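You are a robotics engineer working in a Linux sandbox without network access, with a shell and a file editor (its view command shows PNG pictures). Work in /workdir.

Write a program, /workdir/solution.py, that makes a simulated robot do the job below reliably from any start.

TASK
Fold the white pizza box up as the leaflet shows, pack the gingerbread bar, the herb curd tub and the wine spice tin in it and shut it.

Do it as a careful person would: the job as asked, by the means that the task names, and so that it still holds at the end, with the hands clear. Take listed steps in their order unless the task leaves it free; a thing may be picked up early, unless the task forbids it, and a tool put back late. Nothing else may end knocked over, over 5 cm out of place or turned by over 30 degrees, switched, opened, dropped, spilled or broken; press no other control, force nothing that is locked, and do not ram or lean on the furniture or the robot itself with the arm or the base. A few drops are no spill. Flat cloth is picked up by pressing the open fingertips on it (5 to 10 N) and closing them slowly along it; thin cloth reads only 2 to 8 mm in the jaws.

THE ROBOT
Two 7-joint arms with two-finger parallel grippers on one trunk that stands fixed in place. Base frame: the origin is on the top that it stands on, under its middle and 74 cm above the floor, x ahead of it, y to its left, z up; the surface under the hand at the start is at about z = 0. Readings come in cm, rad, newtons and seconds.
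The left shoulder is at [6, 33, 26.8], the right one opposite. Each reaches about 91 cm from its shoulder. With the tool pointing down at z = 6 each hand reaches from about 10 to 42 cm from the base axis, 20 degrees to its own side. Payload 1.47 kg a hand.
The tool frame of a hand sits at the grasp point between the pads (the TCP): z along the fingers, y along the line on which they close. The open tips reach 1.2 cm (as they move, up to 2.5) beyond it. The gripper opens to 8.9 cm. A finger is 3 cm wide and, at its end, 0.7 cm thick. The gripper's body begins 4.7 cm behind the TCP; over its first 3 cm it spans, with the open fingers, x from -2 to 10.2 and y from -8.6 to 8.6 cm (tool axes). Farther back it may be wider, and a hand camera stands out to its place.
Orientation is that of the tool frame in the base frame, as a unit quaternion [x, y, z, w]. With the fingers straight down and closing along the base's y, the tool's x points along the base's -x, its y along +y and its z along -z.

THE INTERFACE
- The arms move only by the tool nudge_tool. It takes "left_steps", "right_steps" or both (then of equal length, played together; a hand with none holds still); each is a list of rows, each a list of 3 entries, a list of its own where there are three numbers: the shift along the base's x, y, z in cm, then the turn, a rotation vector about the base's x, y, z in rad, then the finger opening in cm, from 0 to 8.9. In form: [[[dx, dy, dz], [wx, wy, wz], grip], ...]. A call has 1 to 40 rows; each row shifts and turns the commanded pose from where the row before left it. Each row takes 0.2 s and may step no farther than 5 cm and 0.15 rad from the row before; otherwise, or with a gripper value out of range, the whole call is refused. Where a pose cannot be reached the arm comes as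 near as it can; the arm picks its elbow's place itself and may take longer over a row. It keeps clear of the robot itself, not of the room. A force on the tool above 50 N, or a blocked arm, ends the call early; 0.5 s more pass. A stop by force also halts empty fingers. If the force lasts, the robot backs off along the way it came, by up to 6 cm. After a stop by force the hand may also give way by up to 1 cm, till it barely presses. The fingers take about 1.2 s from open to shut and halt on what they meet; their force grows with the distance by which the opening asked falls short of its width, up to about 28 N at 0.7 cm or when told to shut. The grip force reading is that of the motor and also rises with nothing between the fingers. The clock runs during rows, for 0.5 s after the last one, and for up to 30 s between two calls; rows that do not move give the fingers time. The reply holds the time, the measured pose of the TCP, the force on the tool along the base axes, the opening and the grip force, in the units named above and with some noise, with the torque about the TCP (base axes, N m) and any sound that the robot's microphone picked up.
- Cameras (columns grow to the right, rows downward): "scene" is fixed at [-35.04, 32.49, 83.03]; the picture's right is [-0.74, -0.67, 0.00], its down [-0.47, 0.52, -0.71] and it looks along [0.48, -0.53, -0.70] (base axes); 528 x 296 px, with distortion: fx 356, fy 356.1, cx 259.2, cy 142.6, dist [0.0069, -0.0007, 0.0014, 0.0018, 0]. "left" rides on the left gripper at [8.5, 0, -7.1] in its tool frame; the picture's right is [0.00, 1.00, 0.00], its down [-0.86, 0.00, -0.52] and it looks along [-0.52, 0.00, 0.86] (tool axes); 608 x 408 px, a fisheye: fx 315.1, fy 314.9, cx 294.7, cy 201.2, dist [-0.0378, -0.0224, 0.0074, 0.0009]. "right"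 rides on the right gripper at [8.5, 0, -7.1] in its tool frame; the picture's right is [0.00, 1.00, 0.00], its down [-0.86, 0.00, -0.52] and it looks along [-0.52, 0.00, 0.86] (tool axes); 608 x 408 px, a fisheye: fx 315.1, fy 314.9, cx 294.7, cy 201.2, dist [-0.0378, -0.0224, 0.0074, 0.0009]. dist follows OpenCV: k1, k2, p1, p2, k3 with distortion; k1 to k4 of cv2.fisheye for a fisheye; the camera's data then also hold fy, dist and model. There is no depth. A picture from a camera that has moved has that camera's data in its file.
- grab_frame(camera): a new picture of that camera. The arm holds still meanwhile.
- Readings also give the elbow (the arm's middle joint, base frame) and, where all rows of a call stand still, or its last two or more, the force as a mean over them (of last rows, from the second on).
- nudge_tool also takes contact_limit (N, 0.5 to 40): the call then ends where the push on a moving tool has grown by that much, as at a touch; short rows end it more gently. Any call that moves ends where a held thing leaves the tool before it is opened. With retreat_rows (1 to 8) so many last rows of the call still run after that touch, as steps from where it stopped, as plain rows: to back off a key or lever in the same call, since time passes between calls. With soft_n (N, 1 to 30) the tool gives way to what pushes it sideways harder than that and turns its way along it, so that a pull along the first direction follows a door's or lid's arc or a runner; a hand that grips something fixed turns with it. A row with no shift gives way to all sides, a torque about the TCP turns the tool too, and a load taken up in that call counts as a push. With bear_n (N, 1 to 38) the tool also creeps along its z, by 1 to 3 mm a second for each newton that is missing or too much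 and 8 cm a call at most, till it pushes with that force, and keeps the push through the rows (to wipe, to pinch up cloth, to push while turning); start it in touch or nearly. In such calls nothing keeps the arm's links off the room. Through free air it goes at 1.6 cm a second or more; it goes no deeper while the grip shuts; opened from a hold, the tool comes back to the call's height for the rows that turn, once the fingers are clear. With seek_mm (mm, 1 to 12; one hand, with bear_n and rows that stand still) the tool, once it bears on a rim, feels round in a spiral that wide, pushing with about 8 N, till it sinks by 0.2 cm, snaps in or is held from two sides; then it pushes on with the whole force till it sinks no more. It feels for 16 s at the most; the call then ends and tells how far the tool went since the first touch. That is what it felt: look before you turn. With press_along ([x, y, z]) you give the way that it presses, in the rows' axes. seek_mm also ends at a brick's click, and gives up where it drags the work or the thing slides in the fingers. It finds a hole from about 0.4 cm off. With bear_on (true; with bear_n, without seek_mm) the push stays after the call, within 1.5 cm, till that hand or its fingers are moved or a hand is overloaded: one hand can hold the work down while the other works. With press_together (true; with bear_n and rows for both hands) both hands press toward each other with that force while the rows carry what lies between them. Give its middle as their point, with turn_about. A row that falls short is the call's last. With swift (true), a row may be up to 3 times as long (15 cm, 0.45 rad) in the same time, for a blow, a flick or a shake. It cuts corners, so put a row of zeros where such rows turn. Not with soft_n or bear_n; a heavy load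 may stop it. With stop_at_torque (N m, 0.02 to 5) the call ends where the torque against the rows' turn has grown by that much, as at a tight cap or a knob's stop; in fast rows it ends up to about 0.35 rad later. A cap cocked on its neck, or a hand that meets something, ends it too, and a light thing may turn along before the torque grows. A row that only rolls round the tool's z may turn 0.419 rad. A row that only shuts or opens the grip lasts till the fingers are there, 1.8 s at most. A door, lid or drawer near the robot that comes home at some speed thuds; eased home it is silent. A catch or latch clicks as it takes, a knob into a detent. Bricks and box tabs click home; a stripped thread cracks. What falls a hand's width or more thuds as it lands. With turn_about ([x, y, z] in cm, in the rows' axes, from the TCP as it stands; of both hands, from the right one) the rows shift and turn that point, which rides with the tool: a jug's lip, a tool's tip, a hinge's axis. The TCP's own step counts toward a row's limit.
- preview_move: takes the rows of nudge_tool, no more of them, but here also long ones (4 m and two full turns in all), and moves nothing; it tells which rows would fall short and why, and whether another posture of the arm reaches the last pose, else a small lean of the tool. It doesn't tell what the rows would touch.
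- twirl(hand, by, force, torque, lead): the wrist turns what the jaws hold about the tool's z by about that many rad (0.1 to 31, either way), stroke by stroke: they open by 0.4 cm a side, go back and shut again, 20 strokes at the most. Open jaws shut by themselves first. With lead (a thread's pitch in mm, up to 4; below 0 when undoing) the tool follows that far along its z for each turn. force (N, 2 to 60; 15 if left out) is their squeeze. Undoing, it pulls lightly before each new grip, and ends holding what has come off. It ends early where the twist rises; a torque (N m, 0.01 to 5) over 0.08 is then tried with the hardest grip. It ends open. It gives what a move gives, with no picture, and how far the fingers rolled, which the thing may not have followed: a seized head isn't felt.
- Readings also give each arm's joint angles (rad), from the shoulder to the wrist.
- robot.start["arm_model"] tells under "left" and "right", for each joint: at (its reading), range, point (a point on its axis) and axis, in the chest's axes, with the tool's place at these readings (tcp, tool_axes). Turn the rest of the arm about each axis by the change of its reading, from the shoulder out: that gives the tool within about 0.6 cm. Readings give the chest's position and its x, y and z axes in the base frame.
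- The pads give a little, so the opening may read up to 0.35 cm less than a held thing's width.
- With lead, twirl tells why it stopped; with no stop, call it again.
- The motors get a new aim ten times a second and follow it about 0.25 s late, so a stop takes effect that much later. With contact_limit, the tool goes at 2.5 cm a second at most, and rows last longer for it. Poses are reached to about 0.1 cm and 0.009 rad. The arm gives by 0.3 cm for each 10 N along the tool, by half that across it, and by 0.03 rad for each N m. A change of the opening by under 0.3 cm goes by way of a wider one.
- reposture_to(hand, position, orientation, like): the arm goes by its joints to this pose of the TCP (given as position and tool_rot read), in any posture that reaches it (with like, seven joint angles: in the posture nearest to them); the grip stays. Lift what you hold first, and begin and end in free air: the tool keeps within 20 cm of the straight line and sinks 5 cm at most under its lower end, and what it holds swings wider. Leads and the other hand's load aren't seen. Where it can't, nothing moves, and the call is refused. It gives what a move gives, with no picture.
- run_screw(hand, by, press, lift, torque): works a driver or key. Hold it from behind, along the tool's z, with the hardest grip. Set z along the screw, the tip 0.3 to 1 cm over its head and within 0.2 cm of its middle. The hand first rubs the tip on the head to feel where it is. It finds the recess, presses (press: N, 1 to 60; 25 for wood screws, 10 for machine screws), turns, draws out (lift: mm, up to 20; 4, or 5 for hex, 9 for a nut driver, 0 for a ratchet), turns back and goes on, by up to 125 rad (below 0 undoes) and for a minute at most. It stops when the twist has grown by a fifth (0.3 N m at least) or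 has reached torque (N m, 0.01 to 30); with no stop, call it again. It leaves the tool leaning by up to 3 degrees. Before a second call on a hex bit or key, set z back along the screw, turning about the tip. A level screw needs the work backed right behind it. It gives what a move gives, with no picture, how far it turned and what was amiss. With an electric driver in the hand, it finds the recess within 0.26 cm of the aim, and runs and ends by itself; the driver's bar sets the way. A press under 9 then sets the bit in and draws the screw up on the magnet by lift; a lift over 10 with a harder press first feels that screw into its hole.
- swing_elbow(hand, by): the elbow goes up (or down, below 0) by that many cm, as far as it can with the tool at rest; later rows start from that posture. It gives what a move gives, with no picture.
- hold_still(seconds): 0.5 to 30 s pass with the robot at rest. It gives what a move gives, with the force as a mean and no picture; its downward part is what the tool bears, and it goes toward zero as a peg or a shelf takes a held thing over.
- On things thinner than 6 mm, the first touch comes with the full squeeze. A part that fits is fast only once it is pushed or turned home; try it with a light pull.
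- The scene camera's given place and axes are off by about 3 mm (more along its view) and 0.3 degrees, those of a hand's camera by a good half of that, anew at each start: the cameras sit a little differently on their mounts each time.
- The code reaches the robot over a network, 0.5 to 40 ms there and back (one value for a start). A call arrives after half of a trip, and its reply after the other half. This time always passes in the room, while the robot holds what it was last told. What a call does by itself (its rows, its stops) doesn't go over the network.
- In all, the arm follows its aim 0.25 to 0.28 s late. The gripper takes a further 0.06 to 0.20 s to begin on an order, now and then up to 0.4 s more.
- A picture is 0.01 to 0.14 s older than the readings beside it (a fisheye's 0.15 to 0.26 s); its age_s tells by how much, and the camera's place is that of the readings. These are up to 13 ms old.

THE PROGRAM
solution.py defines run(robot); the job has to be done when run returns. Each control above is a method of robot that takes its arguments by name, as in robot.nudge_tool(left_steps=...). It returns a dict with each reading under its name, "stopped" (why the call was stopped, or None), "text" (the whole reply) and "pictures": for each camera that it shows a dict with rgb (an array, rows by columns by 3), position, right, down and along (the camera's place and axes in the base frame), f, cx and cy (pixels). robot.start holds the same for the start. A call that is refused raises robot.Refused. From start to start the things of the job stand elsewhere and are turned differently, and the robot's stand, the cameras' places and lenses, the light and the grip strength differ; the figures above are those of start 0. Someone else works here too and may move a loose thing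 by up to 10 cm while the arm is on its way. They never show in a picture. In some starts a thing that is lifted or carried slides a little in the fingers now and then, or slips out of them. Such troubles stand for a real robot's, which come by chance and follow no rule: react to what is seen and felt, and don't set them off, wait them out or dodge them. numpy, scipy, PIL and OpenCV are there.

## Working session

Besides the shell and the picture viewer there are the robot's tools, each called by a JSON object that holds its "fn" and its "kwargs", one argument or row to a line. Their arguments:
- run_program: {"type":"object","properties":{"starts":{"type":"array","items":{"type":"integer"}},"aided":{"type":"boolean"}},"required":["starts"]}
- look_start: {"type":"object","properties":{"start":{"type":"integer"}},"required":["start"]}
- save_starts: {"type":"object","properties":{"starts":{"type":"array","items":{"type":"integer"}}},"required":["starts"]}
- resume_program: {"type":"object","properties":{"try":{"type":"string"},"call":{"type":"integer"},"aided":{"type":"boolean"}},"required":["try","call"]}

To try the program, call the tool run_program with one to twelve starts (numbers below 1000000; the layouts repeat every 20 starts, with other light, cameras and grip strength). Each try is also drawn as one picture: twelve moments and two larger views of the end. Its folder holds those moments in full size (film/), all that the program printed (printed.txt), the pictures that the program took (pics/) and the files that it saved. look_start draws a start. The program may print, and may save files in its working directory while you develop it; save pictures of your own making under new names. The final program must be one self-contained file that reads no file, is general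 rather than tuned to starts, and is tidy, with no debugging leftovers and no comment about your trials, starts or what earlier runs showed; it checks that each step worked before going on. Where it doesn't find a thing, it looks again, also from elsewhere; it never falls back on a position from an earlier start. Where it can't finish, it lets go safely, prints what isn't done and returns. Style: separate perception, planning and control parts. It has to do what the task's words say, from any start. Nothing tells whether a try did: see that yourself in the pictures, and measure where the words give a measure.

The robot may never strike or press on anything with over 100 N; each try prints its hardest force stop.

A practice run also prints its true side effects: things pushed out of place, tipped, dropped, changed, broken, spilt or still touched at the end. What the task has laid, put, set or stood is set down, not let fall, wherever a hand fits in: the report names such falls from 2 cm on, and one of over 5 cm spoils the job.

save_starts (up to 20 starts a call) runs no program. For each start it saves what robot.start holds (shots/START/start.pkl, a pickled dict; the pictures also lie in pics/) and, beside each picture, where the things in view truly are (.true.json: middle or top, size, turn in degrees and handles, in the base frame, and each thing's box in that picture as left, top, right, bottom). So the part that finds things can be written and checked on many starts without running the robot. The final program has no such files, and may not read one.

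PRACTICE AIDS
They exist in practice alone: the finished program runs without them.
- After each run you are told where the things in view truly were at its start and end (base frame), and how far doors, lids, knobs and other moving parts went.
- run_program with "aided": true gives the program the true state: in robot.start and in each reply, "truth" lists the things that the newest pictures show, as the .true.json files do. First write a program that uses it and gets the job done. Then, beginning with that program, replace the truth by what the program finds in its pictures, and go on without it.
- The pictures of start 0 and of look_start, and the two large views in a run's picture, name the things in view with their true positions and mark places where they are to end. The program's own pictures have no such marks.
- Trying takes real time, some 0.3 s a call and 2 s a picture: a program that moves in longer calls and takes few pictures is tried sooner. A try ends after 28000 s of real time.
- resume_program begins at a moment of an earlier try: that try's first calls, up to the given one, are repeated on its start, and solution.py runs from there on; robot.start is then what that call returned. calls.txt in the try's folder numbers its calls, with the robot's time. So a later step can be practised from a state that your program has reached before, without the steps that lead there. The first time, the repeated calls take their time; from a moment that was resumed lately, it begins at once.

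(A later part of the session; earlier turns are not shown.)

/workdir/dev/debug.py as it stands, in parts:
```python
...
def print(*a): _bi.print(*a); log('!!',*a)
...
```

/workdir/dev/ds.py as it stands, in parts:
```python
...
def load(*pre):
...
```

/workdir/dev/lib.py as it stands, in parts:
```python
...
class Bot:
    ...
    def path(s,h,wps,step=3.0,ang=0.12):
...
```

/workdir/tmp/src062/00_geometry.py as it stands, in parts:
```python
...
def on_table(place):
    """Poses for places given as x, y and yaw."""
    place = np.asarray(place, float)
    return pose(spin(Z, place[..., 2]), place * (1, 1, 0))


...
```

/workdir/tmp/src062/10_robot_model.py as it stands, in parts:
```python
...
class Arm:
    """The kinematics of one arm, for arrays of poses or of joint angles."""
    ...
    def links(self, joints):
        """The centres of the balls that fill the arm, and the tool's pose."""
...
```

```bash
cd /workdir; for r in 061_start5 062_start8 062_start13; do echo $r; grep -n "==" runs/$r/all.txt | grep -A1 -i "roll" | tail -1; n=$(grep -n "==" runs/$r/all.txt | grep -A1 -i "roll" | tail -1 | cut -d: -f1); sed -n "$((n-14)),$((n))p" runs/$r/all.txt | grep nud | sed 's/ nud / /; s/LS=.*//' | cut -c1-170; done; ls runs/062_start13 runs/062_start13/film
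```

```text
061_start5
256:>>> == lift the lid t576
#297 552 L(0.87 -5.83 6.17) w0.00 F(1 -2 2) R(0.00 7.71 0.25) w0.02 F(-2 -1 30) d(-0.2 0.2 0) FW=91 WT=52 IW=22 
#298 556 L(1.12 -4.32 0.36) w0.00 F(-1 2 1) R(0.01 7.72 0.25) w0.02 F(-1 -2 31) d(-0.2 0.2 0) FW=90 WT=97 IW=59 
#299 558 L(1.13 -4.68 0.28) w0.00 F(-2 17 6) R(0.02 7.57 0.26) w0.02 F(-0 -5 29) d(-0.2 0.1 0) FW=89 WT=96 IW=63 
#300 559 L(1.14 -5.73 0.37) w0.00 F(-1 14 4) R(0.05 7.41 0.26) w0.02 F(1 -10 26) d(-0.1 -0.1 0) FW=89 WT=75 IW=95 
#301 561 L(1.12 -6.38 0.40) w0.00 F(-3 10 4) R(0.05 7.39 0.26) w0.02 F(1 -9 27) d(-0.1 -0.1 0) FW=90 WT=70 IW=109 
#302 562 L(1.16 -6.58 0.34) w0.00 F(-3 18 5) R(0.07 7.37 0.27) w0.02 F(2 -9 26) d(-0.1 -0.1 0) FW=90 WT=75 IW=105 
#303 566 L(-0.08 -8.20 6.98) w0.00 F(-0 -1 0) R(0.07 7.45 0.26) w0.02 F(-0 -7 28) d(-0.1 -0.1 0) FW=90 WT=78 IW=101 
#304 568 L(-0.01 -8.27 5.17) w0.00 F(2 2 9) R(0.07 7.47 0.26) w0.02 F(0 -7 27) d(-0.1 -0.1 0) FW=90 WT=81 IW=98 
#305 568 L(1.01 -8.24 7.98) w0.00 F(0 -0 -1) R(0.07 7.47 0.26) w0.02 F(0 -8 28) d(-0.1 0.0 0) FW=90 WT=81 IW=98 
#306 570 R(-0.03 8.85 8.33) w0.02 F(0 -1 -1) d(-0.4 0.8 0) FW=90 WT=81 IW=98 
062_start8
348:>>> == lift the lid t800
#414 776 L(-0.92 -4.52 0.50) w0.02 F(0 4 0) R(0.09 7.68 0.56) w0.01 F(-4 -3 29) d(-0.0 0.1 0) FW=89 WT=97 IW=62 
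#415 777 L(-0.85 -4.83 0.51) w0.02 F(2 17 1) R(0.14 7.54 0.57) w0.01 F(-2 -5 27) d(0.0 0.0 0) FW=89 WT=93 IW=68 
#416 779 L(-0.87 -5.69 0.56) w0.02 F(1 15 4) R(0.15 7.48 0.56) w0.01 F(-3 -7 26) d(0.1 -0.1 0) FW=89 WT=75 IW=95 
#417 780 L(-0.89 -6.36 0.54) w0.02 F(-0 13 4) R(0.15 7.44 0.56) w0.01 F(-3 -8 26) d(0.1 -0.1 0) FW=90 WT=70 IW=109 
#418 782 L(-0.86 -6.60 0.51) w0.02 F(1 21 4) R(0.15 7.37 0.57) w0.01 F(-3 -9 25) d(0.1 -0.2 0) FW=90 WT=72 IW=108 
#419 785 L(0.01 -8.12 6.97) w0.02 F(-0 -0 0) R(0.18 7.45 0.57) w0.01 F(-2 -7 27) d(0.1 -0.1 0) FW=90 WT=76 IW=102 
#420 787 L(-0.04 -8.18 5.18) w0.02 F(3 0 8) R(0.19 7.47 0.57) w0.01 F(-1 -8 27) d(0.1 -0.1 0) FW=90 WT=81 IW=98 
#421 788 L(-0.77 -8.24 8.03) w0.02 F(-0 0 0) R(0.20 7.49 0.57) w0.01 F(-1 -7 27) d(0.1 -0.1 0) FW=90 WT=81 IW=98 
#422 790 R(2.00 7.44 8.42) w0.01 F(-0 -1 0) d(0.1 0.6 0) FW=90 WT=81 IW=98 
#423 792 R(-6.64 16.02 16.58) w0.01 F(-1 -0 1) d(0.1 0.6 0) FW=90 WT=81 IW=98 
062_start13
249:>>> == lift the lid t574
#290 549 L(-0.95 -5.80 6.07) w0.00 F(-0 -2 2) R(-0.02 7.58 0.58) w0.01 F(-2 -1 30) d(-0.1 0.2 -1) FW=91 WT=55 IW=20 
#291 553 L(-1.03 -4.48 0.42) w0.00 F(1 2 1) R(-0.02 7.59 0.58) w0.01 F(-3 -2 29) d(-0.1 0.2 -1) FW=89 WT=97 IW=61 
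#292 555 L(-1.03 -5.10 0.45) w0.00 F(3 12 0) R(-0.02 7.33 0.61) w0.01 F(-2 -6 27) d(-0.1 -0.1 -1) FW=89 WT=89 IW=74 
#293 557 L(-1.11 -5.89 0.53) w0.00 F(2 13 1) R(-0.02 7.28 0.62) w0.01 F(-2 -7 26) d(-0.2 -0.1 -1) FW=89 WT=73 IW=99 
#294 558 L(-1.07 -6.58 0.49) w0.00 F(0 11 0) R(-0.01 7.25 0.62) w0.01 F(-2 -8 25) d(-0.1 -0.2 -1) FW=90 WT=73 IW=107 
#295 560 L(-1.09 -6.84 0.47) w0.00 F(3 18 -2) R(-0.02 7.08 0.61) w0.01 F(-3 -11 23) d(-0.2 -0.5 -1) FW=90 WT=73 IW=107 
#296 563 L(-0.06 -8.25 6.98) w0.00 F(0 1 -1) R(0.05 7.26 0.60) w0.01 F(-2 -7 25) d(-0.1 -0.3 -1) FW=90 WT=77 IW=102 
#297 565 L(-0.10 -8.10 5.14) w0.00 F(6 1 13) R(0.05 7.29 0.60) w0.01 F(-2 -8 26) d(-0.1 -0.2 -1) FW=90 WT=83 IW=96 
#298 566 L(-1.01 -8.18 8.05) w0.00 F(-0 -0 1) R(0.05 7.30 0.60) w0.01 F(-3 -7 26) d(-0.1 -0.2 -1) FW=89 WT=83 IW=96 
#299 568 R(2.22 7.40 8.48) w0.01 F(0 0 0) d(0.1 0.3 0) FW=89 WT=83 IW=96 
runs/062_start13:
all.txt
calls.txt
data.pkl
film
film.png
log.txt
pics
printed.txt
solution.py
states.pkl

runs/062_start13/film:
00_0s.png
01_152s.png
02_303s.png
03_514s.png
04_722s.png
05_832s.png
06_968s.png
07_1040s.png
08_1128s.png
09_1179s.png
10_1197s.png
11_1214s.png
```

```bash
cd /workdir; sed -n 1,136p src/10_robot_model.py; grep -h -A3 "== tuck" runs/061_start5/all.txt runs/062_start8/all.txt runs/062_start13/all.txt | grep " rep " | cut -c1-140 | head -12
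```

```text
# ======================================================================================
# Models: the robot
# ======================================================================================

class Way(namedtuple("Way", "pose grip")):
    """A pose of the tool with a finger opening."""

    def carried(self, frame):
        return Way(frame @ self.pose, self.grip)

    def shifted(self, offset):
        return self.carried(shift(offset))

    def backed(self, distance):
        return self.shifted(-distance * self.pose[:3, 2])

    def at_height(self, height):
        return self.shifted((height - self.pose[2, 3]) * Z)

    def opened(self, grip):
        return Way(self.pose, grip)


PAD_HALF_WIDTH = 1.5
FINGER_THICKNESS = 0.7
CAMERA_MOUNT = (8.5, 0, -7.1)


def finger_length(grip):
    """How far the fingertips reach beyond the TCP at this opening."""
    return float(np.interp(grip, (0, 2, 4, 6, 7.5, 8.9), (2.44, 2.52, 2.43, 2.1, 1.72, 1.23)))


def tip_at(point, rotation, grip=0.0, across=0.0, along=0.0):
    """The way that puts a point of the fingertips, given in tool x and y, on a point."""
    return Way(pose(rotation, point - rotation @ (across, along, finger_length(grip))), grip)


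def viewing(eye, target, top):
    """The way that puts the hand camera at eye, with a target a little above its picture's middle."""
    along = unit(target - eye)
    top = unit(top - along * (top @ along))
    rotation = pointing(cos(18) * along + sin(18) * top, top)
    return Way(pose(rotation, eye - rotation @ CAMERA_MOUNT), 0.0)


def in_picture(tool, points):
    """For each point, whether it is in the hand camera's picture and clear of the fingers."""
    x, y, z = np.moveaxis(apply(np.linalg.inv(tool), points) - CAMERA_MOUNT, -1, 0)
    return (np.abs(np.degrees(np.arctan2(x, z)) + 17) < 20) & (np.abs(y) < 1.1 * np.hypot(x, z))


def hand_balls(grip):
    """Centres (tool frame) and radii of balls that fill the hand, for one opening or a list."""
    if np.ndim(grip):
        return np.array([hand_balls(each)[0] for each in grip]), hand_balls(0)[1]
    gap, tip = grip / 2, finger_length(grip)
    paired = [(-0.9, gap + 0.35, tip - 0.55, 0.6), (0.9, gap + 0.35, tip - 0.55, 0.6),
              (0, gap + 0.3, -0.4, 1.5), (0, 2.0 + 0.8 * gap, -2.6, 1.3),
              (0, 4.1 + 0.74 * gap, -4.3, 1.3), (0.5, 2.2, -7.8, 3.2), (0.5, 2.0, -12.5, 3.5)]
    single = [(0, 0, -18, 4.2), (0, 0, -23.5, 4.4), (0, -4.3, -17, 1.4), (-4.2, 0, -10, 2.3),
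              (8.9, 0, -8.3, 2.4), (5.5, 0, -10.5, 1.8)]
    balls = np.array([(x, s * y, z, r) for x, y, z, r in paired for s in SIGNS] + single)
    return balls[:, :3], balls[:, 3]


class Arm:
    """The kinematics of one arm, for arrays of poses or of joint angles."""

    UPPER = vec(5.25, 0, 29.3)
    FOREARM = vec(-7.75, 0, 34.25)
    WRIST_OFFSET = 7.6
    TOOL_LENGTH = 24.68
    TOOL_AT_ZERO = np.diag([-1.0, -1.0, 1.0])
    RADII = vec(4.8, 4.0, 4.0, 5.0, 5.0, 5.5, 6.0, 6.0, 6.5, 6.5, 7.0)
    BEHIND_FINGERS, BEFORE_ELBOW, WRIST = slice(6, None), slice(26), 23

    def __init__(self, model, chest):
        self.shoulder = chest + model["point"][0]
        self.sense = np.sign(model["axis"][0][2])

    def solve(self, tool):
        """Joint angles with the elbow above the shoulder's line, and whether they reach."""
        z = tool[..., :3, 2]
        flange = tool[..., :3, 3] - self.TOOL_LENGTH * z - self.shoulder
        upper, fore = length(self.UPPER), length(self.FOREARM)
        upper_skew = np.arctan2(self.UPPER[0], self.UPPER[2])
        fore_skew = np.arctan2(-self.FOREARM[0], self.FOREARM[2])
        wrist = flange - self.WRIST_OFFSET * unit(flange * (1, 1, 0))
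        for _ in range(6):
            reach = np.hypot(wrist[..., 0], wrist[..., 1])
            cosine = (length(wrist) ** 2 - upper ** 2 - fore ** 2) / (2 * upper * fore)
            bend = np.arccos(np.clip(cosine, -1, 1))
            q2 = (np.arctan2(reach, wrist[..., 2]) - upper_skew
                  - np.arctan2(fore * np.sin(bend), upper + fore * np.cos(bend)))
            q4 = bend + upper_skew + fore_skew
            azimuth = np.arctan2(wrist[..., 1], wrist[..., 0])
            axis = np.stack([np.sin(q2 + q4) * np.cos(azimuth), np.sin(q2 + q4) * np.sin(azimuth),
                             np.cos(q2 + q4)], -1)
            last = wrist
            wrist = flange - self.WRIST_OFFSET * unit(axis - z * (axis * z).sum(-1)[..., None])
        forearm = spin(Z, np.degrees(azimuth)) @ spin(Y, np.degrees(q2 + q4))
        m = np.swapaxes(forearm, -1, -2) @ tool[..., :3, :3] @ self.TOOL_AT_ZERO
        q5 = np.arctan2(m[..., 1, 2], m[..., 0, 2])
        q6 = np.arccos(np.clip(m[..., 2, 2], -1, 1))
        q7 = np.arctan2(m[..., 2, 1], -m[..., 2, 0])
        s = self.sense
        joints = np.stack([s * azimuth, q2, 0 * q2, q4, s * q5, q6, s * q7], -1)
        return joints, (np.abs(cosine) < 0.97) & (length(wrist - last) < 0.5)

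    def links(self, joints):
        """The centres of the balls that fill the arm, and the tool's pose."""
        q = np.degrees(joints)
        roll = self.sense * Z
        upper = spin(roll, q[..., 0]) @ spin(Y, q[..., 1]) @ spin(roll, q[..., 2])
        fore = upper @ spin(Y, q[..., 3])
        hand = fore @ spin(roll, q[..., 4]) @ spin(Y, q[..., 5])
        elbow = self.shoulder + upper @ self.UPPER
        wrist = elbow + fore @ self.FOREARM
        flange = wrist - self.WRIST_OFFSET * hand[..., 0]
        bulge = 6 * self.sense * Y
        centres = [flange, wrist - hand @ bulge - fore @ (8 * Z), wrist - hand @ bulge, wrist,
                   wrist - fore @ (14 * Z), wrist - fore @ (24 * Z),
                   elbow + fore @ (vec(-7, 0, 4) - 0.7 * bulge), elbow - upper @ bulge, elbow,
                   self.shoulder + upper @ (17 * Z), self.shoulder + upper @ (bulge + 2 * Z)]
        tool = pose(hand @ spin(roll, q[..., 6]) @ self.TOOL_AT_ZERO,
                    flange + self.TOOL_LENGTH * hand[..., 2])
        return np.stack(centres, -2), tool

    def balls(self, joints, grip):
        """Centres and radii of the balls of the hand and the arm, from the fingers to the shoulder."""
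        centres, tool = self.links(joints)
        hand, radii = hand_balls(grip)
        return np.concatenate([apply(tool, hand), centres], -2), np.r_[radii, self.RADII]
#652 1134 rep L(0.01 -11.03 13.83) w0.00 F(-1 -0 0) q[-0.3 -0.6 -0.   2.7  0.2  1.2 -0.2] d(0.3 0.0 -0)  stops so far: 1, the hardest at 50 
#653 1135 rep R(-0.05 8.19 11.76) w0.00 F(0 1 -0) q[1.  0.3 0.  1.9 0.2 0.8 0.6] d(0.3 0.0 -0)  stops so far: 1, the hardest at 50 N
#739 1348 rep L(0.03 -11.03 13.77) w0.02 F(-0 -0 0) q[-0.2 -0.7 -0.   2.8  0.2  1.4 -0. ] d(0.0 0.1 -0)  
#740 1351 rep R(-0.01 8.90 11.85) w0.01 F(0 0 0) q[1.  0.1 0.  2.2 0.2 0.7 0.6] d(0.0 0.1 -0)  
#758 1384 rep L(0.03 -11.02 13.78) w0.02 F(-0 -0 -0) q[-0.3 -0.7  0.   2.8  0.2  1.4 -0.1] d(0.2 0.0 1)  
#759 1386 rep R(-0.04 5.91 10.88) w0.01 F(1 -0 -0) q[1.1 0.2 0.  2.1 0.2 0.7 0.7] d(0.2 0.0 1)  
#777 1414 rep L(0.06 -11.02 13.77) w0.02 F(-0 1 -0) q[-0.2 -0.7 -0.   2.8  0.2  1.4 -0. ] d(0.1 0.1 -0)  stops so far: 1, the hardest at 64 
#778 1416 rep R(-0.02 5.87 10.86) w0.01 F(0 -0 1) q[1.1 0.2 0.  2.1 0.2 0.7 0.7] d(0.1 0.1 -0)  stops so far: 1, the hardest at 64 N
#795 1445 rep L(0.04 -11.03 13.80) w0.02 F(1 -0 0) q[-0.2 -0.7 -0.   2.8  0.2  1.4 -0. ] d(0.3 0.2 0)  stops so far: 2, the hardest at 64 N
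#796 1446 rep R(0.01 5.89 10.84) w0.01 F(-1 0 -0) q[1.1 0.2 0.  2.2 0.2 0.6 0.7] d(0.3 0.2 0)  stops so far: 2, the hardest at 64 N
#594 1080 rep L(0.05 -11.04 13.75) w0.03 F(-0 0 -0) q[ 0.3 -0.6  0.   2.8  0.3  1.3  0.2] d(-0.1 0.2 0)  
#595 1083 rep R(0.04 9.05 12.12) w0.00 F(-1 -0 -1) q[ 0.9 -0.3  0.   2.6  0.4  0.8  0.7] d(-0.1 0.2 0)  
```

```bash
cd /workdir; cat dev/ds.py | head -40; cat > tmp/t1.py <<'E'
import sys,pickle; sys.path.insert(0,'/workdir/dev')
import glob
src=''.join(open(f).read() for f in sorted(glob.glob('/workdir/src/*.py')))
exec(src)
np.set_printoptions(precision=2,suppress=True)
for run,n,qL,qR in (('061_start5',650,[-.3,-.6,0,2.7,.2,1.2,-.2],[1,.3,0,1.9,.2,.8,.6]),('062_start8',738,[-.2,-.7,0,2.8,.2,1.4,0],[1,.1,0,2.2,.2,.7,.6]),('062_start13',593,[.3,-.6,0,2.8,.3,1.3,.2],[.9,-.3,0,2.6,.4,.8,.7])):
    S=pickle.load(open(f'/workdir/runs/{run}/states.pkl','rb')); k=min(S,key=lambda k:abs(k-n)); s=S[k]
    F=on_table(s['box'][0]); print(run,k,s['box'][0])
    for h,q in(('left',qL),('right',qR)):
        m=s['start']['arm_model'][h]; 
        arm=Arm({'point':[np.array(j['point']) for j in m['joints']],'axis':[np.array(j['axis']) for j in m['joints']]} if 'joints' in m else {k:np.array(v) for k,v in m.items()},np.array(s['start']['chest position']))
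        T=np.linalg.inv(F)@arm.links(np.array(q,float))[1]; print(h,'z',T[:3,2],'x',T[:3,0])
E
python3 tmp/t1.py
```

```text
"""dataset of looks: load() -> records with .views(), truth"""
import glob,pickle,cv2,numpy as np,sys
S={}
exec(''.join(open(f).read() for f in sorted(glob.glob('/workdir/src/*.py'))),S)
globals().update({k:v for k,v in S.items() if k[0]!='_'})
np.set_printoptions(precision=1,suppress=True,linewidth=200)
ST=pickle.load(open(glob.glob('/workdir/shots/*/start.pkl')[0],'rb'))
G={g.name:g for g in GOODS}
def ab(n): return ''.join(w[0] for w in n.split()).upper()+('d' if n=='lid' else '')
class Rec:
    def __init__(s,d,run,fs,start):
        s.__dict__.update(d); s.run=run; s.fs=fs; s.start=start; s.tag='%s:%d'%(run.split('/')[-1].replace('_start','/'),s.n)
        s.arms={h:Arm(start['arm_model'][h],np.array(start['chest position'])) for h in HANDS}
        s.room=Room([a.shoulder for a in s.arms.values()]); s.room.table=s.table; s.room.leaflet=s.leaflet
        w=s.world=World(s.room); w.box=Box(*s.box); w.loose={G[n]:p for n,p in s.loose.items()}; w.packed={G[n]:p for n,p in s.packed.items()}
        s.true=Box(s.truth[0],{**w.box.angles,**s.truth[1]})
    def pics(s): return [{**c,'rgb':cv2.imread(s.fs[c['grab']-1])[...,::-1]} for c in s.cams]
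    def views(s):
        parts=[s.arms[h].balls(*s.joints[h]) for h in HANDS]+[s.room.stand_balls()]
        c,r=(np.concatenate(p) for p in zip(*parts))
        return [View(p,(c,r+.4)) for p in s.pics()]
def load(*pre):
    out=[]
    for p in pre:
        for run in sorted(glob.glob('/workdir/runs/%s*'%p)):
            try: D=pickle.load(open(run+'/data.pkl','rb'))
            except FileNotFoundError: continue
            start=list(pickle.load(open(run+'/states.pkl','rb')).values())[0]['start']
            fs=[f for f in sorted(glob.glob(run+'/pics/*.png'),key=lambda f:int(f.split('/')[-1].split('_')[0])) if '/000_' not in f]
            while not all(('scene' in fs[c['grab']-1])==(c['model']!='fisheye') for d in D for c in d['cams']): fs=fs[1:]
            out+=[Rec(d,run,fs,start) for d in D]
    return out
def draw(v,box,col=(0,0,255),im=None,sc=3):
    if im is None: im=cv2.resize(v.rgb[...,::-1].astype(np.uint8),None,fx=sc,fy=sc,interpolation=cv2.INTER_CUBIC)
    for c in box.solids():
        ring=c[1::2]; pts=np.concatenate([np.linspace(a,b,8) for a,b in zip(ring,np.roll(ring,-1,0))])
        cv2.polylines(im,[np.int32(((v.pixels(pts)+.5)*sc-.5)*8)],True,col,1,cv2.LINE_AA,3)
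    return im
def crop(v,im,box,sc=3,size=(700,620)):
    p=v.pixels(np.concatenate(box.solids()))*sc; c=(p.min(0)+p.max(0))/2
061_start5 651 [ 32.4   24.7  194.25]
left z [ 0.14  0.19 -0.97] x [-0.99  0.07 -0.13]
right z [-0.01 -0.21 -0.98] x [-1.   -0.02  0.02]
062_start8 738 [ 25.8   20.2  196.25]
left z [ 0.36  0.17 -0.92] x [-0.93  0.04 -0.35]
right z [-0.03 -0.19 -0.98] x [-1.    0.03  0.02]
062_start13 593 [ 22.3   8.2 178.5]
left z [ 0.39  0.19 -0.9 ] x [-0.92 -0.02 -0.4 ]
right z [ 0.18 -0.23 -0.96] x [-0.98  0.03 -0.19]
```

```bash
cd /workdir; cat src/70_job.py; sed -n 305,332p src/40_motions.py; sed -n 376,440p src/40_motions.py
```

```text
# ======================================================================================
# The job
# ======================================================================================

class Lookout:
    """Takes pictures and keeps the world up to date with them."""

    SEARCH_SPOTS = ((24, 0), (26, 28), (26, -28), (12, 12), (12, -40), (40, 0), (40, 40), (40, -45))

    def __init__(self, hands, pilot, world):
        self.hands, self.pilot, self.world = hands, pilot, world

    def views(self, pictures):
        parts = [self.pilot.balls(hand) for hand in HANDS] + [self.world.room.stand_balls()]
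        centres, radii = (np.concatenate(part) for part in zip(*parts))
        return [View(picture, (centres, radii + 0.4)) for picture in pictures]

    def snap(self, cameras):
        self.hands.rest()
        return self.views([self.hands.picture(camera) for camera in cameras])

    def view_from_above(self, points):
        self.pilot.overlook(points)
        return self.snap([*HANDS, "scene"])

    def survey(self):
        """Finds the table, the leaflet, the flat blank and the goods."""
        world, room = self.world, self.world.room
        room.table = find_table(self.views(self.hands.robot.start["pictures"].values()))
        self.pilot.raise_hands()
        views = []
        for offset in (0 * X, 6 * X + 10 * Y, 6 * X - 10 * Y):
            views += self.view_from_above(Pilot.AHEAD + offset)
            room.leaflet = find_leaflet(views, room)
            if room.leaflet is not None:
                break
        else:
            raise Trouble("the leaflet is not to be seen")
        self.spot_goods(views)
        flat = Box(np.zeros(3), dict.fromkeys(PANELS, 0.0))
        world.box = find_box(views, room, flat, world.clutter())
        self.inspect()
        self.search()

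    def inspect(self, outcomes=({},), doubts=()):
        """Measures the box from above; it may have any of the folds in outcomes."""
        world, room = self.world, self.world.room
        guesses = [world.box.folded(outcome) for outcome in outcomes]
        for offset in (0 * X, 6 * X + 6 * Y, -6 * Y):
            views = self.view_from_above(guesses[0].corners + offset)
            self.spot_goods(views)
            measure = partial(measure_box, views, room, doubts=dict(doubts), masked=world.clutter())
            box = measure(guesses) or measure([find_box(views, room, guess, world.clutter()) for guess in guesses])
            if box:
                world.box = box
                return
        raise Trouble("the box does not look as it should")

    def confirm_box(self):
        """Makes sure, with the hands over it, that the box has stayed where it was."""
        world = self.world
        fit = BoxFit(self.snap([*HANDS, "scene"]), world.room, [world.box], world.clutter())
        offset = fit.best([world.box], {}).place - world.box.place
        if length(offset[:2]) > 1.0 or abs(wrap(offset[2])) > 3:
            raise Trouble("the box has been moved")

    def confirm_good(self, hand, good):
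        """Measures a good from the hand over it, and makes sure that it has stayed where it was."""
        last = self.world.loose[good]
        place = find_good(self.snap([hand]), self.world.room, good, last, 4)
        if place is None or length((place - last)[:2]) > 2 or abs(wrap(2 * (place - last)[2])) > 30:
            del self.world.loose[good]
            raise Trouble(f"the {good.name} has been moved")
        self.world.loose[good] = np.r_[place[:2], last[2] + wrap(2 * (place - last)[2]) / 2]

    def confirm_release(self, hand, good, point):
        """Measures a good from the hand that has just set it down at a point."""
        place = find_good(self.snap([hand]), self.world.room, good, point, 4, point[2])
        if place is not None:
            self.world.loose[good] = place

    def spot_goods(self, views):
        for good in self.world.unpacked():
            last = self.world.loose.get(good)
            place = find_good(views, self.world.room, good, last, np.inf if last is None else 13)
            if place is not None and (last is None or length((place - last)[:2]) > 1):
                self.world.loose[good] = place

    def search(self):
        """Looks all over the table for the goods whose places are not known."""
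        spots = iter(self.SEARCH_SPOTS)
        while missing := [good for good in self.world.unpacked() if good not in self.world.loose]:
            if (spot := next(spots, None)) is None:
                raise Trouble(f"the {missing[0].name} is not to be found")
            with suppress(Trouble):
                self.spot_goods(self.view_from_above(area_round(*spot)))


class Job:
    """Does the leaflet's tasks in their order, and packs the goods before the lid is shut."""

    TRIES = 6

    def __init__(self, robot):
        self.hands = Hands(robot)
        arms = {hand: self.hands.arm(hand) for hand in HANDS}
        self.world = World(Room([arm.shoulder for arm in arms.values()]))
        clearance = Clearance(self.world, arms)
        self.stager, self.router = Stager(clearance), Router(clearance)
        self.pilot, self.work = Pilot(self.hands, self.router), Work(self.hands, self.world)
        self.lookout = Lookout(self.hands, self.pilot, self.world)
        self.tasks = FOLDING + CLOSING

    def undone(self):
        return ([task.name for task in self.tasks if task in FOLDING]
                + [f"packing the {good.name}" for good in self.world.unpacked()]
                + [task.name for task in self.tasks if task in CLOSING])

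    def run(self):
        while self.tasks:
            if self.tasks[0] in CLOSING and self.world.unpacked():
                self.pack(self.world.unpacked()[0])
            else:
                self.achieve(self.tasks[0])
                self.tasks.pop(0)

    def achieve(self, task):
        for _ in range(self.TRIES):
            step = task.next_step(self.world.box)
            later = foreseen(self.world.box.folded(step.outcomes[0]), self.tasks)
            felt_right = self.attempt(step, later)
            if felt_right and task.done(self.world.box):
                return
        raise Trouble(f"{task.name} does not succeed")

    def attempt(self, step, later):
        """Does a step and looks at the result; tells whether it felt right."""
        outcomes, doubts, felt_right = [{}], {}, False
        with self.recovering(step):
            cast = self.stage(step, later).cast
            self.hover(cast)
            outcomes, doubts = step.outcomes, step.doubts
            felt_right = getattr(self.work, step.action)(*cast)
        self.look(outcomes, doubts)
        return felt_right

    @contextmanager
    def recovering(self, step):
        try:
            yield
        except Trouble as trouble:
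            print(f"Could not {step.name}, as {trouble}.")
            self.stager.failed(step)
            self.pilot.let_go()

    def look(self, *expected):
        self.lookout.inspect(*expected)
        self.lookout.search()

    def stage(self, step, later, *toll):
        """Clears the goods away and slides the box until a step can be done, and gives its plan."""
        slides, hoped = 0, np.inf
        for _ in range(9):
            plan = self.stager.plan(step, later, slides == 0, *toll)
            if plan.cost > hoped and slides < 4:
                plan = self.stager.plan(step, later, True, *toll)
            if plan.cost > 2 * CLASH:
                break
            if plan.in_the_way:
                self.transfer(plan.in_the_way[0], partial(self.router.parking, needed=plan.balls))
            elif plan.slide:
                self.hover(plan.slide.cast, plan.slide.places[::2])
                self.work.slide(plan.slide)
                slides, hoped = slides + 1, min(plan.cost - plan.slide.cost + 3, CLASH)
            else:
                return plan
            self.look()
        raise Trouble("there is no room for it")

    def hover(self, cast, places=None):
        """Takes the hands to their motions; a hand that has none keeps clear at all the places."""
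        box = self.world.box
        goals = {hand: motion.keys[0].carried(box.frame) for hand, motion in cast}
        if len(cast) == 2:
            self.pilot.go_both(goals)
        else:
            (hand, motion), = cast
            frames = on_table([box.place] if places is None else places)
            self.pilot.make_way_for(hand, [key.carried(frame) for frame in frames for key in motion.keys])
            self.pilot.go(hand, goals[hand])
        self.lookout.confirm_box()

    def pack(self, good):
        world, router, step = self.world, self.router, berth_step(good)
        for _ in range(self.TRIES):
            with self.recovering(step):
                self.stage(step, foreseen(world.box, self.tasks), lambda: max(min(router.picks(good)).cost - 4, 0))
                self.transfer(good, router.packing)
            self.look()
            place = world.box.from_base(world.loose[good])
            if lies_well(good, place, [each for each in world.unpacked() if each is not good]):
                del world.loose[good]
                world.packed[good] = place
                return
        raise Trouble(f"the {good.name} does not get into the box")

    def transfer(self, good, plan_carry):
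        """Carries a good as planned from its picks, after a close look at it."""
        pilot = self.pilot
        carry = plan_carry(good, self.router.picks(good))
        if carry.cost > 2 * CLASH:
            raise Trouble(f"there is no room to carry the {good.name}")
        hand = carry.pick.hand
        pilot.make_way_for(hand, [carry.hover, *carry.path[::2], carry.release.shifted(7 * Z)])
        pilot.go(hand, carry.hover)
        self.lookout.confirm_good(hand, good)
        self.lookout.confirm_box()
        carry = plan_carry(good, [carry.pick])
        pilot.go(hand, carry.hover)
        del self.world.loose[good]
        self.work.take(good, carry)
        self.work.bring(good, carry)
        self.lookout.confirm_release(hand, good, carry.spot)


def run(robot):
    job = Job(robot)
    try:
        job.lookout.survey()
        job.run()
    except (Trouble, robot.Refused) as trouble:
        print(f"Stopped, as {trouble}. Not done: {', '.join(job.undone())}.")
        job.pilot.let_go()


# ======================================================================================
# Planning: the steps of the leaflet
# ======================================================================================

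class Step(namedtuple("Step", "name action casts shapes outcomes doubts")):
    """One thing to do to the box.

    A cast is one choice of (hand, motion) pairs that does it, by the action of that name. Shapes
    are folds that the box goes through, outcomes those it may be left in (the wanted one first),
    and doubts the spreads of the angles that are measured afterwards.
    """


def either_way(workers, helpers):
    return [((hand, worker), (other(hand), helper))
            for worker in workers for helper in helpers for hand in HANDS]


def either_hand(motions):
    return [((hand, motion),) for motion in motions for hand in HANDS]


def holders(spots, leans=(0 * Z,)):
    return [Press(x, y, camera, lean) for x, y in spots for lean in leans for camera in (X, -X, Y, -Y)]


                [front_folds(90, 83, 96), front_folds(40, 50, 35), front_folds(20, 50, 30), front_folds(30, 15, 15), {}],
                front_folds(8, 8, 8))


def lid_folds(*angles):
    return dict(zip(LID_CHAIN, angles))


def flap_grips(capture, stances, skews, tilt=0):
    return [FlapGrip(s * skew, camera, capture, stances, tilt)
            for skew in skews for s in SIGNS for camera in (X, -X)]


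def lid_holders(y=-3):
    return holders([(-3, y), (3, y)], [0 * Z, -10 * Y, 10 * X, -10 * X])


def lid_step(box):
    """While the lid lies flat, the tray is tipped so that the other hand can take the flap."""
    back, lid, flap = box.stance
    if box.height_of("flap") < 6:
        workers = flap_grips((back - 5, lid - 4, 34), [(25, 8, 15), (42, 8, 8), (60, 8, 0), (36, 6, 0)],
                             (0, 10, 25), TrayTilt.TILT)
        helpers = [TrayTilt(sx, s * X) for sx in SIGNS for s in SIGNS]
        return Step("lift the lid", "lift_lid", either_way(workers, helpers),
                    [lid_folds(6, 0), lid_folds(20, 0), lid_folds(60, 8)],
                    [lid_folds(26, 4, 3), lid_folds(5, 16, 3), {}], lid_folds(12, 6, 10))
    stances = [(40, 8, 0), (60, 8, 0), (78, 8, -4), (92, 10, -8), (52, 8, 0)]
    return Step("raise the back wall and the lid", "raise_lid",
                either_way(flap_grips(box.stance, stances, (10, 25, 40)), lid_holders(-1.5)),
                [{}, lid_folds(60, 8), lid_folds(90, 12)], [lid_folds(40, 6, 0), {}], lid_folds(12, 8, 10))


def flap_step(box):
    stances = [(56, 48, -10), (38, 20, 30), (35, 14, 75), (34, 14, 115), (38, 19, 60)]
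    return Step("crease the lid and fold in the flap", "bend_lid",
                either_way(flap_grips(box.stance, stances, (10, 25, 40)), lid_holders()),
                [{}, lid_folds(56, 48), lid_folds(34, 14)],
                [lid_folds(39, 15, 58), lid_folds(39, 15, 20), {}], lid_folds(8, 8, 15))


def wing_step(sx, box):
    name = wing_of(sx)
    workers = [WingGrip(sx, s, *box.stance[:2], box.angles[name]) for s in SIGNS]
    return Step(f"fold in the {name}", "fold_wing", either_way(workers, lid_holders()), [{}],
                [{name: 64}, {name: 30}, {}], {name: 12, **lid_folds(5, 5)})


def berth_step(good):
    casts = either_hand([Berthing(good, turn) for turn in (0, 180)])
    return Step(f"pack the {good.name}", None, casts, [{}], [{}], {})


def lies_well(good, place, to_come):
    """Tells whether a good at a place in the box frame is inside and leaves the others their room."""
    rim = apply(on_table(place), good_rim(good))
    inside = (np.abs(rim[:, :2] - 0.3 * Y[:2]) < (7.2, 7.7)).all()
    return inside and all((np.abs(rim - each.berth)[:, :2] > (each.length / 2, each.width / 2 + 1.1)).any(1).all()
                          for each in to_come)


HALF_SHUT = {**lid_folds(85, 66), wing_of(-1): 88, wing_of(1): 88}
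SHUT = {**HALF_SHUT, **lid_folds(88, 92, 87)}
```

```bash
cd /workdir; sed -n 1,228p src/60_control.py
```

```text
# ======================================================================================
# Control
# ======================================================================================

GIVE = 0.07  # cm that an arm yields sideways for each newton


class Slipped(Trouble):
    """What a hand carried has left its fingers."""


class Hands:
    """Sends paths to the robot and keeps its latest readings and commanded poses."""

    ROWS_PER_CALL = 40

    def __init__(self, robot):
        self.robot = robot
        self.reading = robot.start
        self.aim = {hand: Way(self.pose(hand), self.width(hand)) for hand in HANDS}
        self.carrying = None
        self.clicks = 0

    def pose(self, hand):
        rotation = Rotation.from_quat(self.reading[hand + "_tool_rot"]).as_matrix()
        return pose(rotation, self.reading[hand + "_position"])

    def joints(self, hand):
        return np.array(self.reading[hand + "_joint angles"])

    def force(self, hand):
        return np.array(self.reading[hand + "_ft_force"])

    def width(self, hand):
        return float(np.clip(self.reading[hand + "_width"], 0, 8.9))

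    def arm(self, hand):
        return Arm(self.robot.start["arm_model"][hand], np.array(self.robot.start["chest position"]))

    def rest(self):
        """Waits until no picture can be older than the last move."""
        self.reading = self.robot.hold_still(seconds=0.5)

    def picture(self, camera):
        return self.robot.grab_frame(camera=camera)["pictures"][camera]

    def move(self, paths, step=3.0, settle=0, **options):
        """Leads one hand or both through lists of ways, in rows of at most step cm."""
        rows = self._rows(paths, step, settle)
        for _ in range(4):
            rows = self._play(rows, options)
            if not rows:
                return
        raise Trouble("a move was stopped again and again")

    def touch(self, hand, way, force):
        """Goes toward a way until the hand meets something, and tells whether it did."""
        self._send(self._rows({hand: [way]}, 0.25, 0)[:self.ROWS_PER_CALL], contact_limit=force)
        return bool(self.reading["stopped"])

    def reposture(self, hand, joints, goal):
        """Takes a hand to a pose by its joints, and tells whether the robot could."""
        try:
            self.reading = self.robot.reposture_to(
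                hand=hand, position=goal[:3, 3].tolist(), like=joints.tolist(),
                orientation=Rotation.from_matrix(goal[:3, :3]).as_quat().tolist())
        except self.robot.Refused:
            return False
        self._resync(HANDS if self.reading["stopped"] else [hand])
        if self.reading["stopped"]:
            raise Trouble(self.reading["stopped"])
        return True

    def _rows(self, paths, step, settle):
        """Cuts paths into rows, each a way for each hand, with the hands in step."""
        now, rows = {hand: self.aim[hand] for hand in paths}, []
        for index in range(max(map(len, paths.values()))):
            goal = {hand: path[min(index, len(path) - 1)] for hand, path in paths.items()}
            gaps = [difference(now[hand].pose, goal[hand].pose) for hand in paths]
            count = int(max(max(length(d) / step, length(turn) / 0.12) for d, turn in gaps)) + 1
            poses = {hand: between(now[hand].pose, goal[hand].pose, count) for hand in paths}
            rows += [{hand: Way(poses[hand][k], goal[hand].grip) for hand in paths}
                     for k in range(count)]
            now = goal
        return rows + [now] * settle

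    def _play(self, rows, options):
        """Plays rows, and returns those that are left after a harmless stop."""
        for first in range(0, len(rows), self.ROWS_PER_CALL):
            aims = dict(self.aim)
            self._send(rows[first:first + self.ROWS_PER_CALL], **options)
            stop = self.reading["stopped"]
            if not stop:
                continue
            if "held thing left" not in stop:
                raise Trouble(stop)
            if self.carrying and f"{self.carrying} hand" in stop:
                raise Slipped("the load slipped out of the fingers")
            done = re.search(r"row (\d+)", self.reading["text"])
            rest = [{**aims, **row} for row in rows[first + (int(done[1]) - 1 if done else 0):]]
            return self._rows({hand: [way] for hand, way in rest[0].items()}, 0.5, 0) + rest[1:]
        return []

    def _send(self, rows, **options):
        steps = {}
        for hand in rows[0]:
            ways = [self.aim[hand]] + [row[hand] for row in rows]
            steps[hand + "_steps"] = [
                [part.tolist() for part in difference(a.pose, b.pose)] + [float(b.grip)]
                for a, b in zip(ways, ways[1:])]
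        self.reading = self.robot.nudge_tool(**steps, **options)
        self.aim.update(rows[-1])
        self.clicks += self.reading["text"].count("click")
        short = "out of reach" in self.reading["text"]
        if self.reading["stopped"]:
            self._resync(HANDS)
        elif short or "bear_n" in options:
            self._resync(rows[0])
        if short:
            raise Trouble("an arm could not reach its pose")

    def _resync(self, hands):
        for hand in hands:
            self.aim[hand] = Way(self.pose(hand), self.aim[hand].grip)


class Pilot:
    """Takes the hands through free air, one at a time."""

    HIGH = 30.0
    AHEAD = area_round(24, 0)

    def __init__(self, hands, router):
        self.hands, self.router, self.arms = hands, router, router.arms

    def balls(self, hand):
        return self.arms[hand].balls(self.hands.joints(hand), self.hands.width(hand))

    def posture(self, hand, way):
        return self.arms[hand].balls(self.arms[hand].solve(way.pose)[0], way.grip)

    def routes(self, hand, goal, obstacles):
        return self.router.routes(hand, self.hands.joints(hand), self.hands.aim[hand], goal, obstacles)

    def go(self, hand, goal, polite=True):
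        """Goes to a way; if polite, the other hand is first sent off where it hinders."""
        offset, turn = difference(self.hands.aim[hand].pose, goal.pose)
        if length(offset) > 2.5 or length(turn) > 0.2:
            routes = self.routes(hand, goal, [self.balls(other(hand))])
            met = ball_gap(self.posture(hand, goal), self.balls(other(hand))) < 2
            if polite and (met or routes[0].cost > 4):
                self.make_way(other(hand), self.routes(hand, goal, [])[0].balls)
                routes = self.routes(hand, goal, [self.balls(other(hand))])
            self._follow(hand, routes)
        self._straight(hand, goal)

    def go_both(self, goals):
        """Takes both hands to their goals, in the easier order."""
        def cost(first):
            second = other(first)
            met = penalty(ball_gap(self.posture(first, goals[first]), self.balls(second)), 2)
            return (min(met + self.routes(first, goals[first], [self.balls(second)])[0].cost, CLASH / 2)
                    + self.routes(second, goals[second], [self.posture(first, goals[first])])[0].cost)

        first = min(HANDS, key=cost)
        self.go(first, goals[first])
        self.go(other(first), goals[other(first)], False)

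    def make_way(self, hand, needed):
        """Takes a hand out of the balls that the other arm needs, and keeps its eye on the box."""
        if ball_gap(self.balls(hand), needed) < 3:
            box = self.router.world.box
            self.go(hand, self.viewpoint(hand, self.AHEAD if box is None else box.corners,
                                         [needed, self.balls(other(hand))]), False)

    def make_way_for(self, hand, ways):
        self.make_way(other(hand), merged(self.router.clearance.track(hand, ways)[1]))

    def viewpoint(self, hand, *sight):
        return self.router.viewpoint(hand, self.hands.joints(hand), *sight)

    def overlook(self, points):
        """Both hands go where they see some points from their own sides."""
        first = "left" if points[:, 1].mean() < 0 else "right"
        goal = self.viewpoint(first, points, [])
        eye = apply(goal.pose, np.array([CAMERA_MOUNT]))
        self.go_both({first: goal, other(first): self.viewpoint(other(first), points, [self.posture(first, goal)], eye)})

    def raise_hands(self):
        aims = self.hands.aim
        self.hands.move({hand: [aims[hand].at_height(max(aims[hand].pose[2, 3], self.HIGH + 3)).opened(0)]
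                         for hand in HANDS})

    def _follow(self, hand, routes):
        for route in routes:
            if route.cost > 2 * CLASH:
                break
            self._straight(hand, route.lift)
            poses = [self.arms[hand].links(joints)[1] for joints in route.postures[:-1]] + [route.drop.pose]
            if self.hands.reposture(hand, route.postures[0], poses[0]):
                if len(poses) == 1 or self.hands.reposture(hand, route.postures[1], poses[1]):
                    return
                break
        raise Trouble(f"there is no free way for the {hand} hand")

    def _straight(self, hand, goal):
        aim = self.hands.aim[hand]
        offset, turn = difference(aim.pose, goal.pose)
        if length(offset) > 0.2 or length(turn) > 0.02:
            self.hands.move({hand: [goal]})
        elif abs(aim.grip - goal.grip) > 0.1:
            self.hands.move({hand: [aim.opened(goal.grip)]})

    def let_go(self):
        """Frees both hands from whatever they touch, and draws them back along their fingers."""
        for hand in HANDS:
            way = Way(self.hands.pose(hand), self.hands.aim[hand].grip)
            if way.pose[2, 3] > self.HIGH:
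                continue
            with suppress(Trouble):
                if self.hands.width(hand) > way.grip + 0.15:
                    way = way.opened(min(self.hands.width(hand) + 2, 8.9))
                    self.hands.move({hand: [way]}, settle=4)
                self.hands.move({hand: [way.backed(7)]}, step=1)
```

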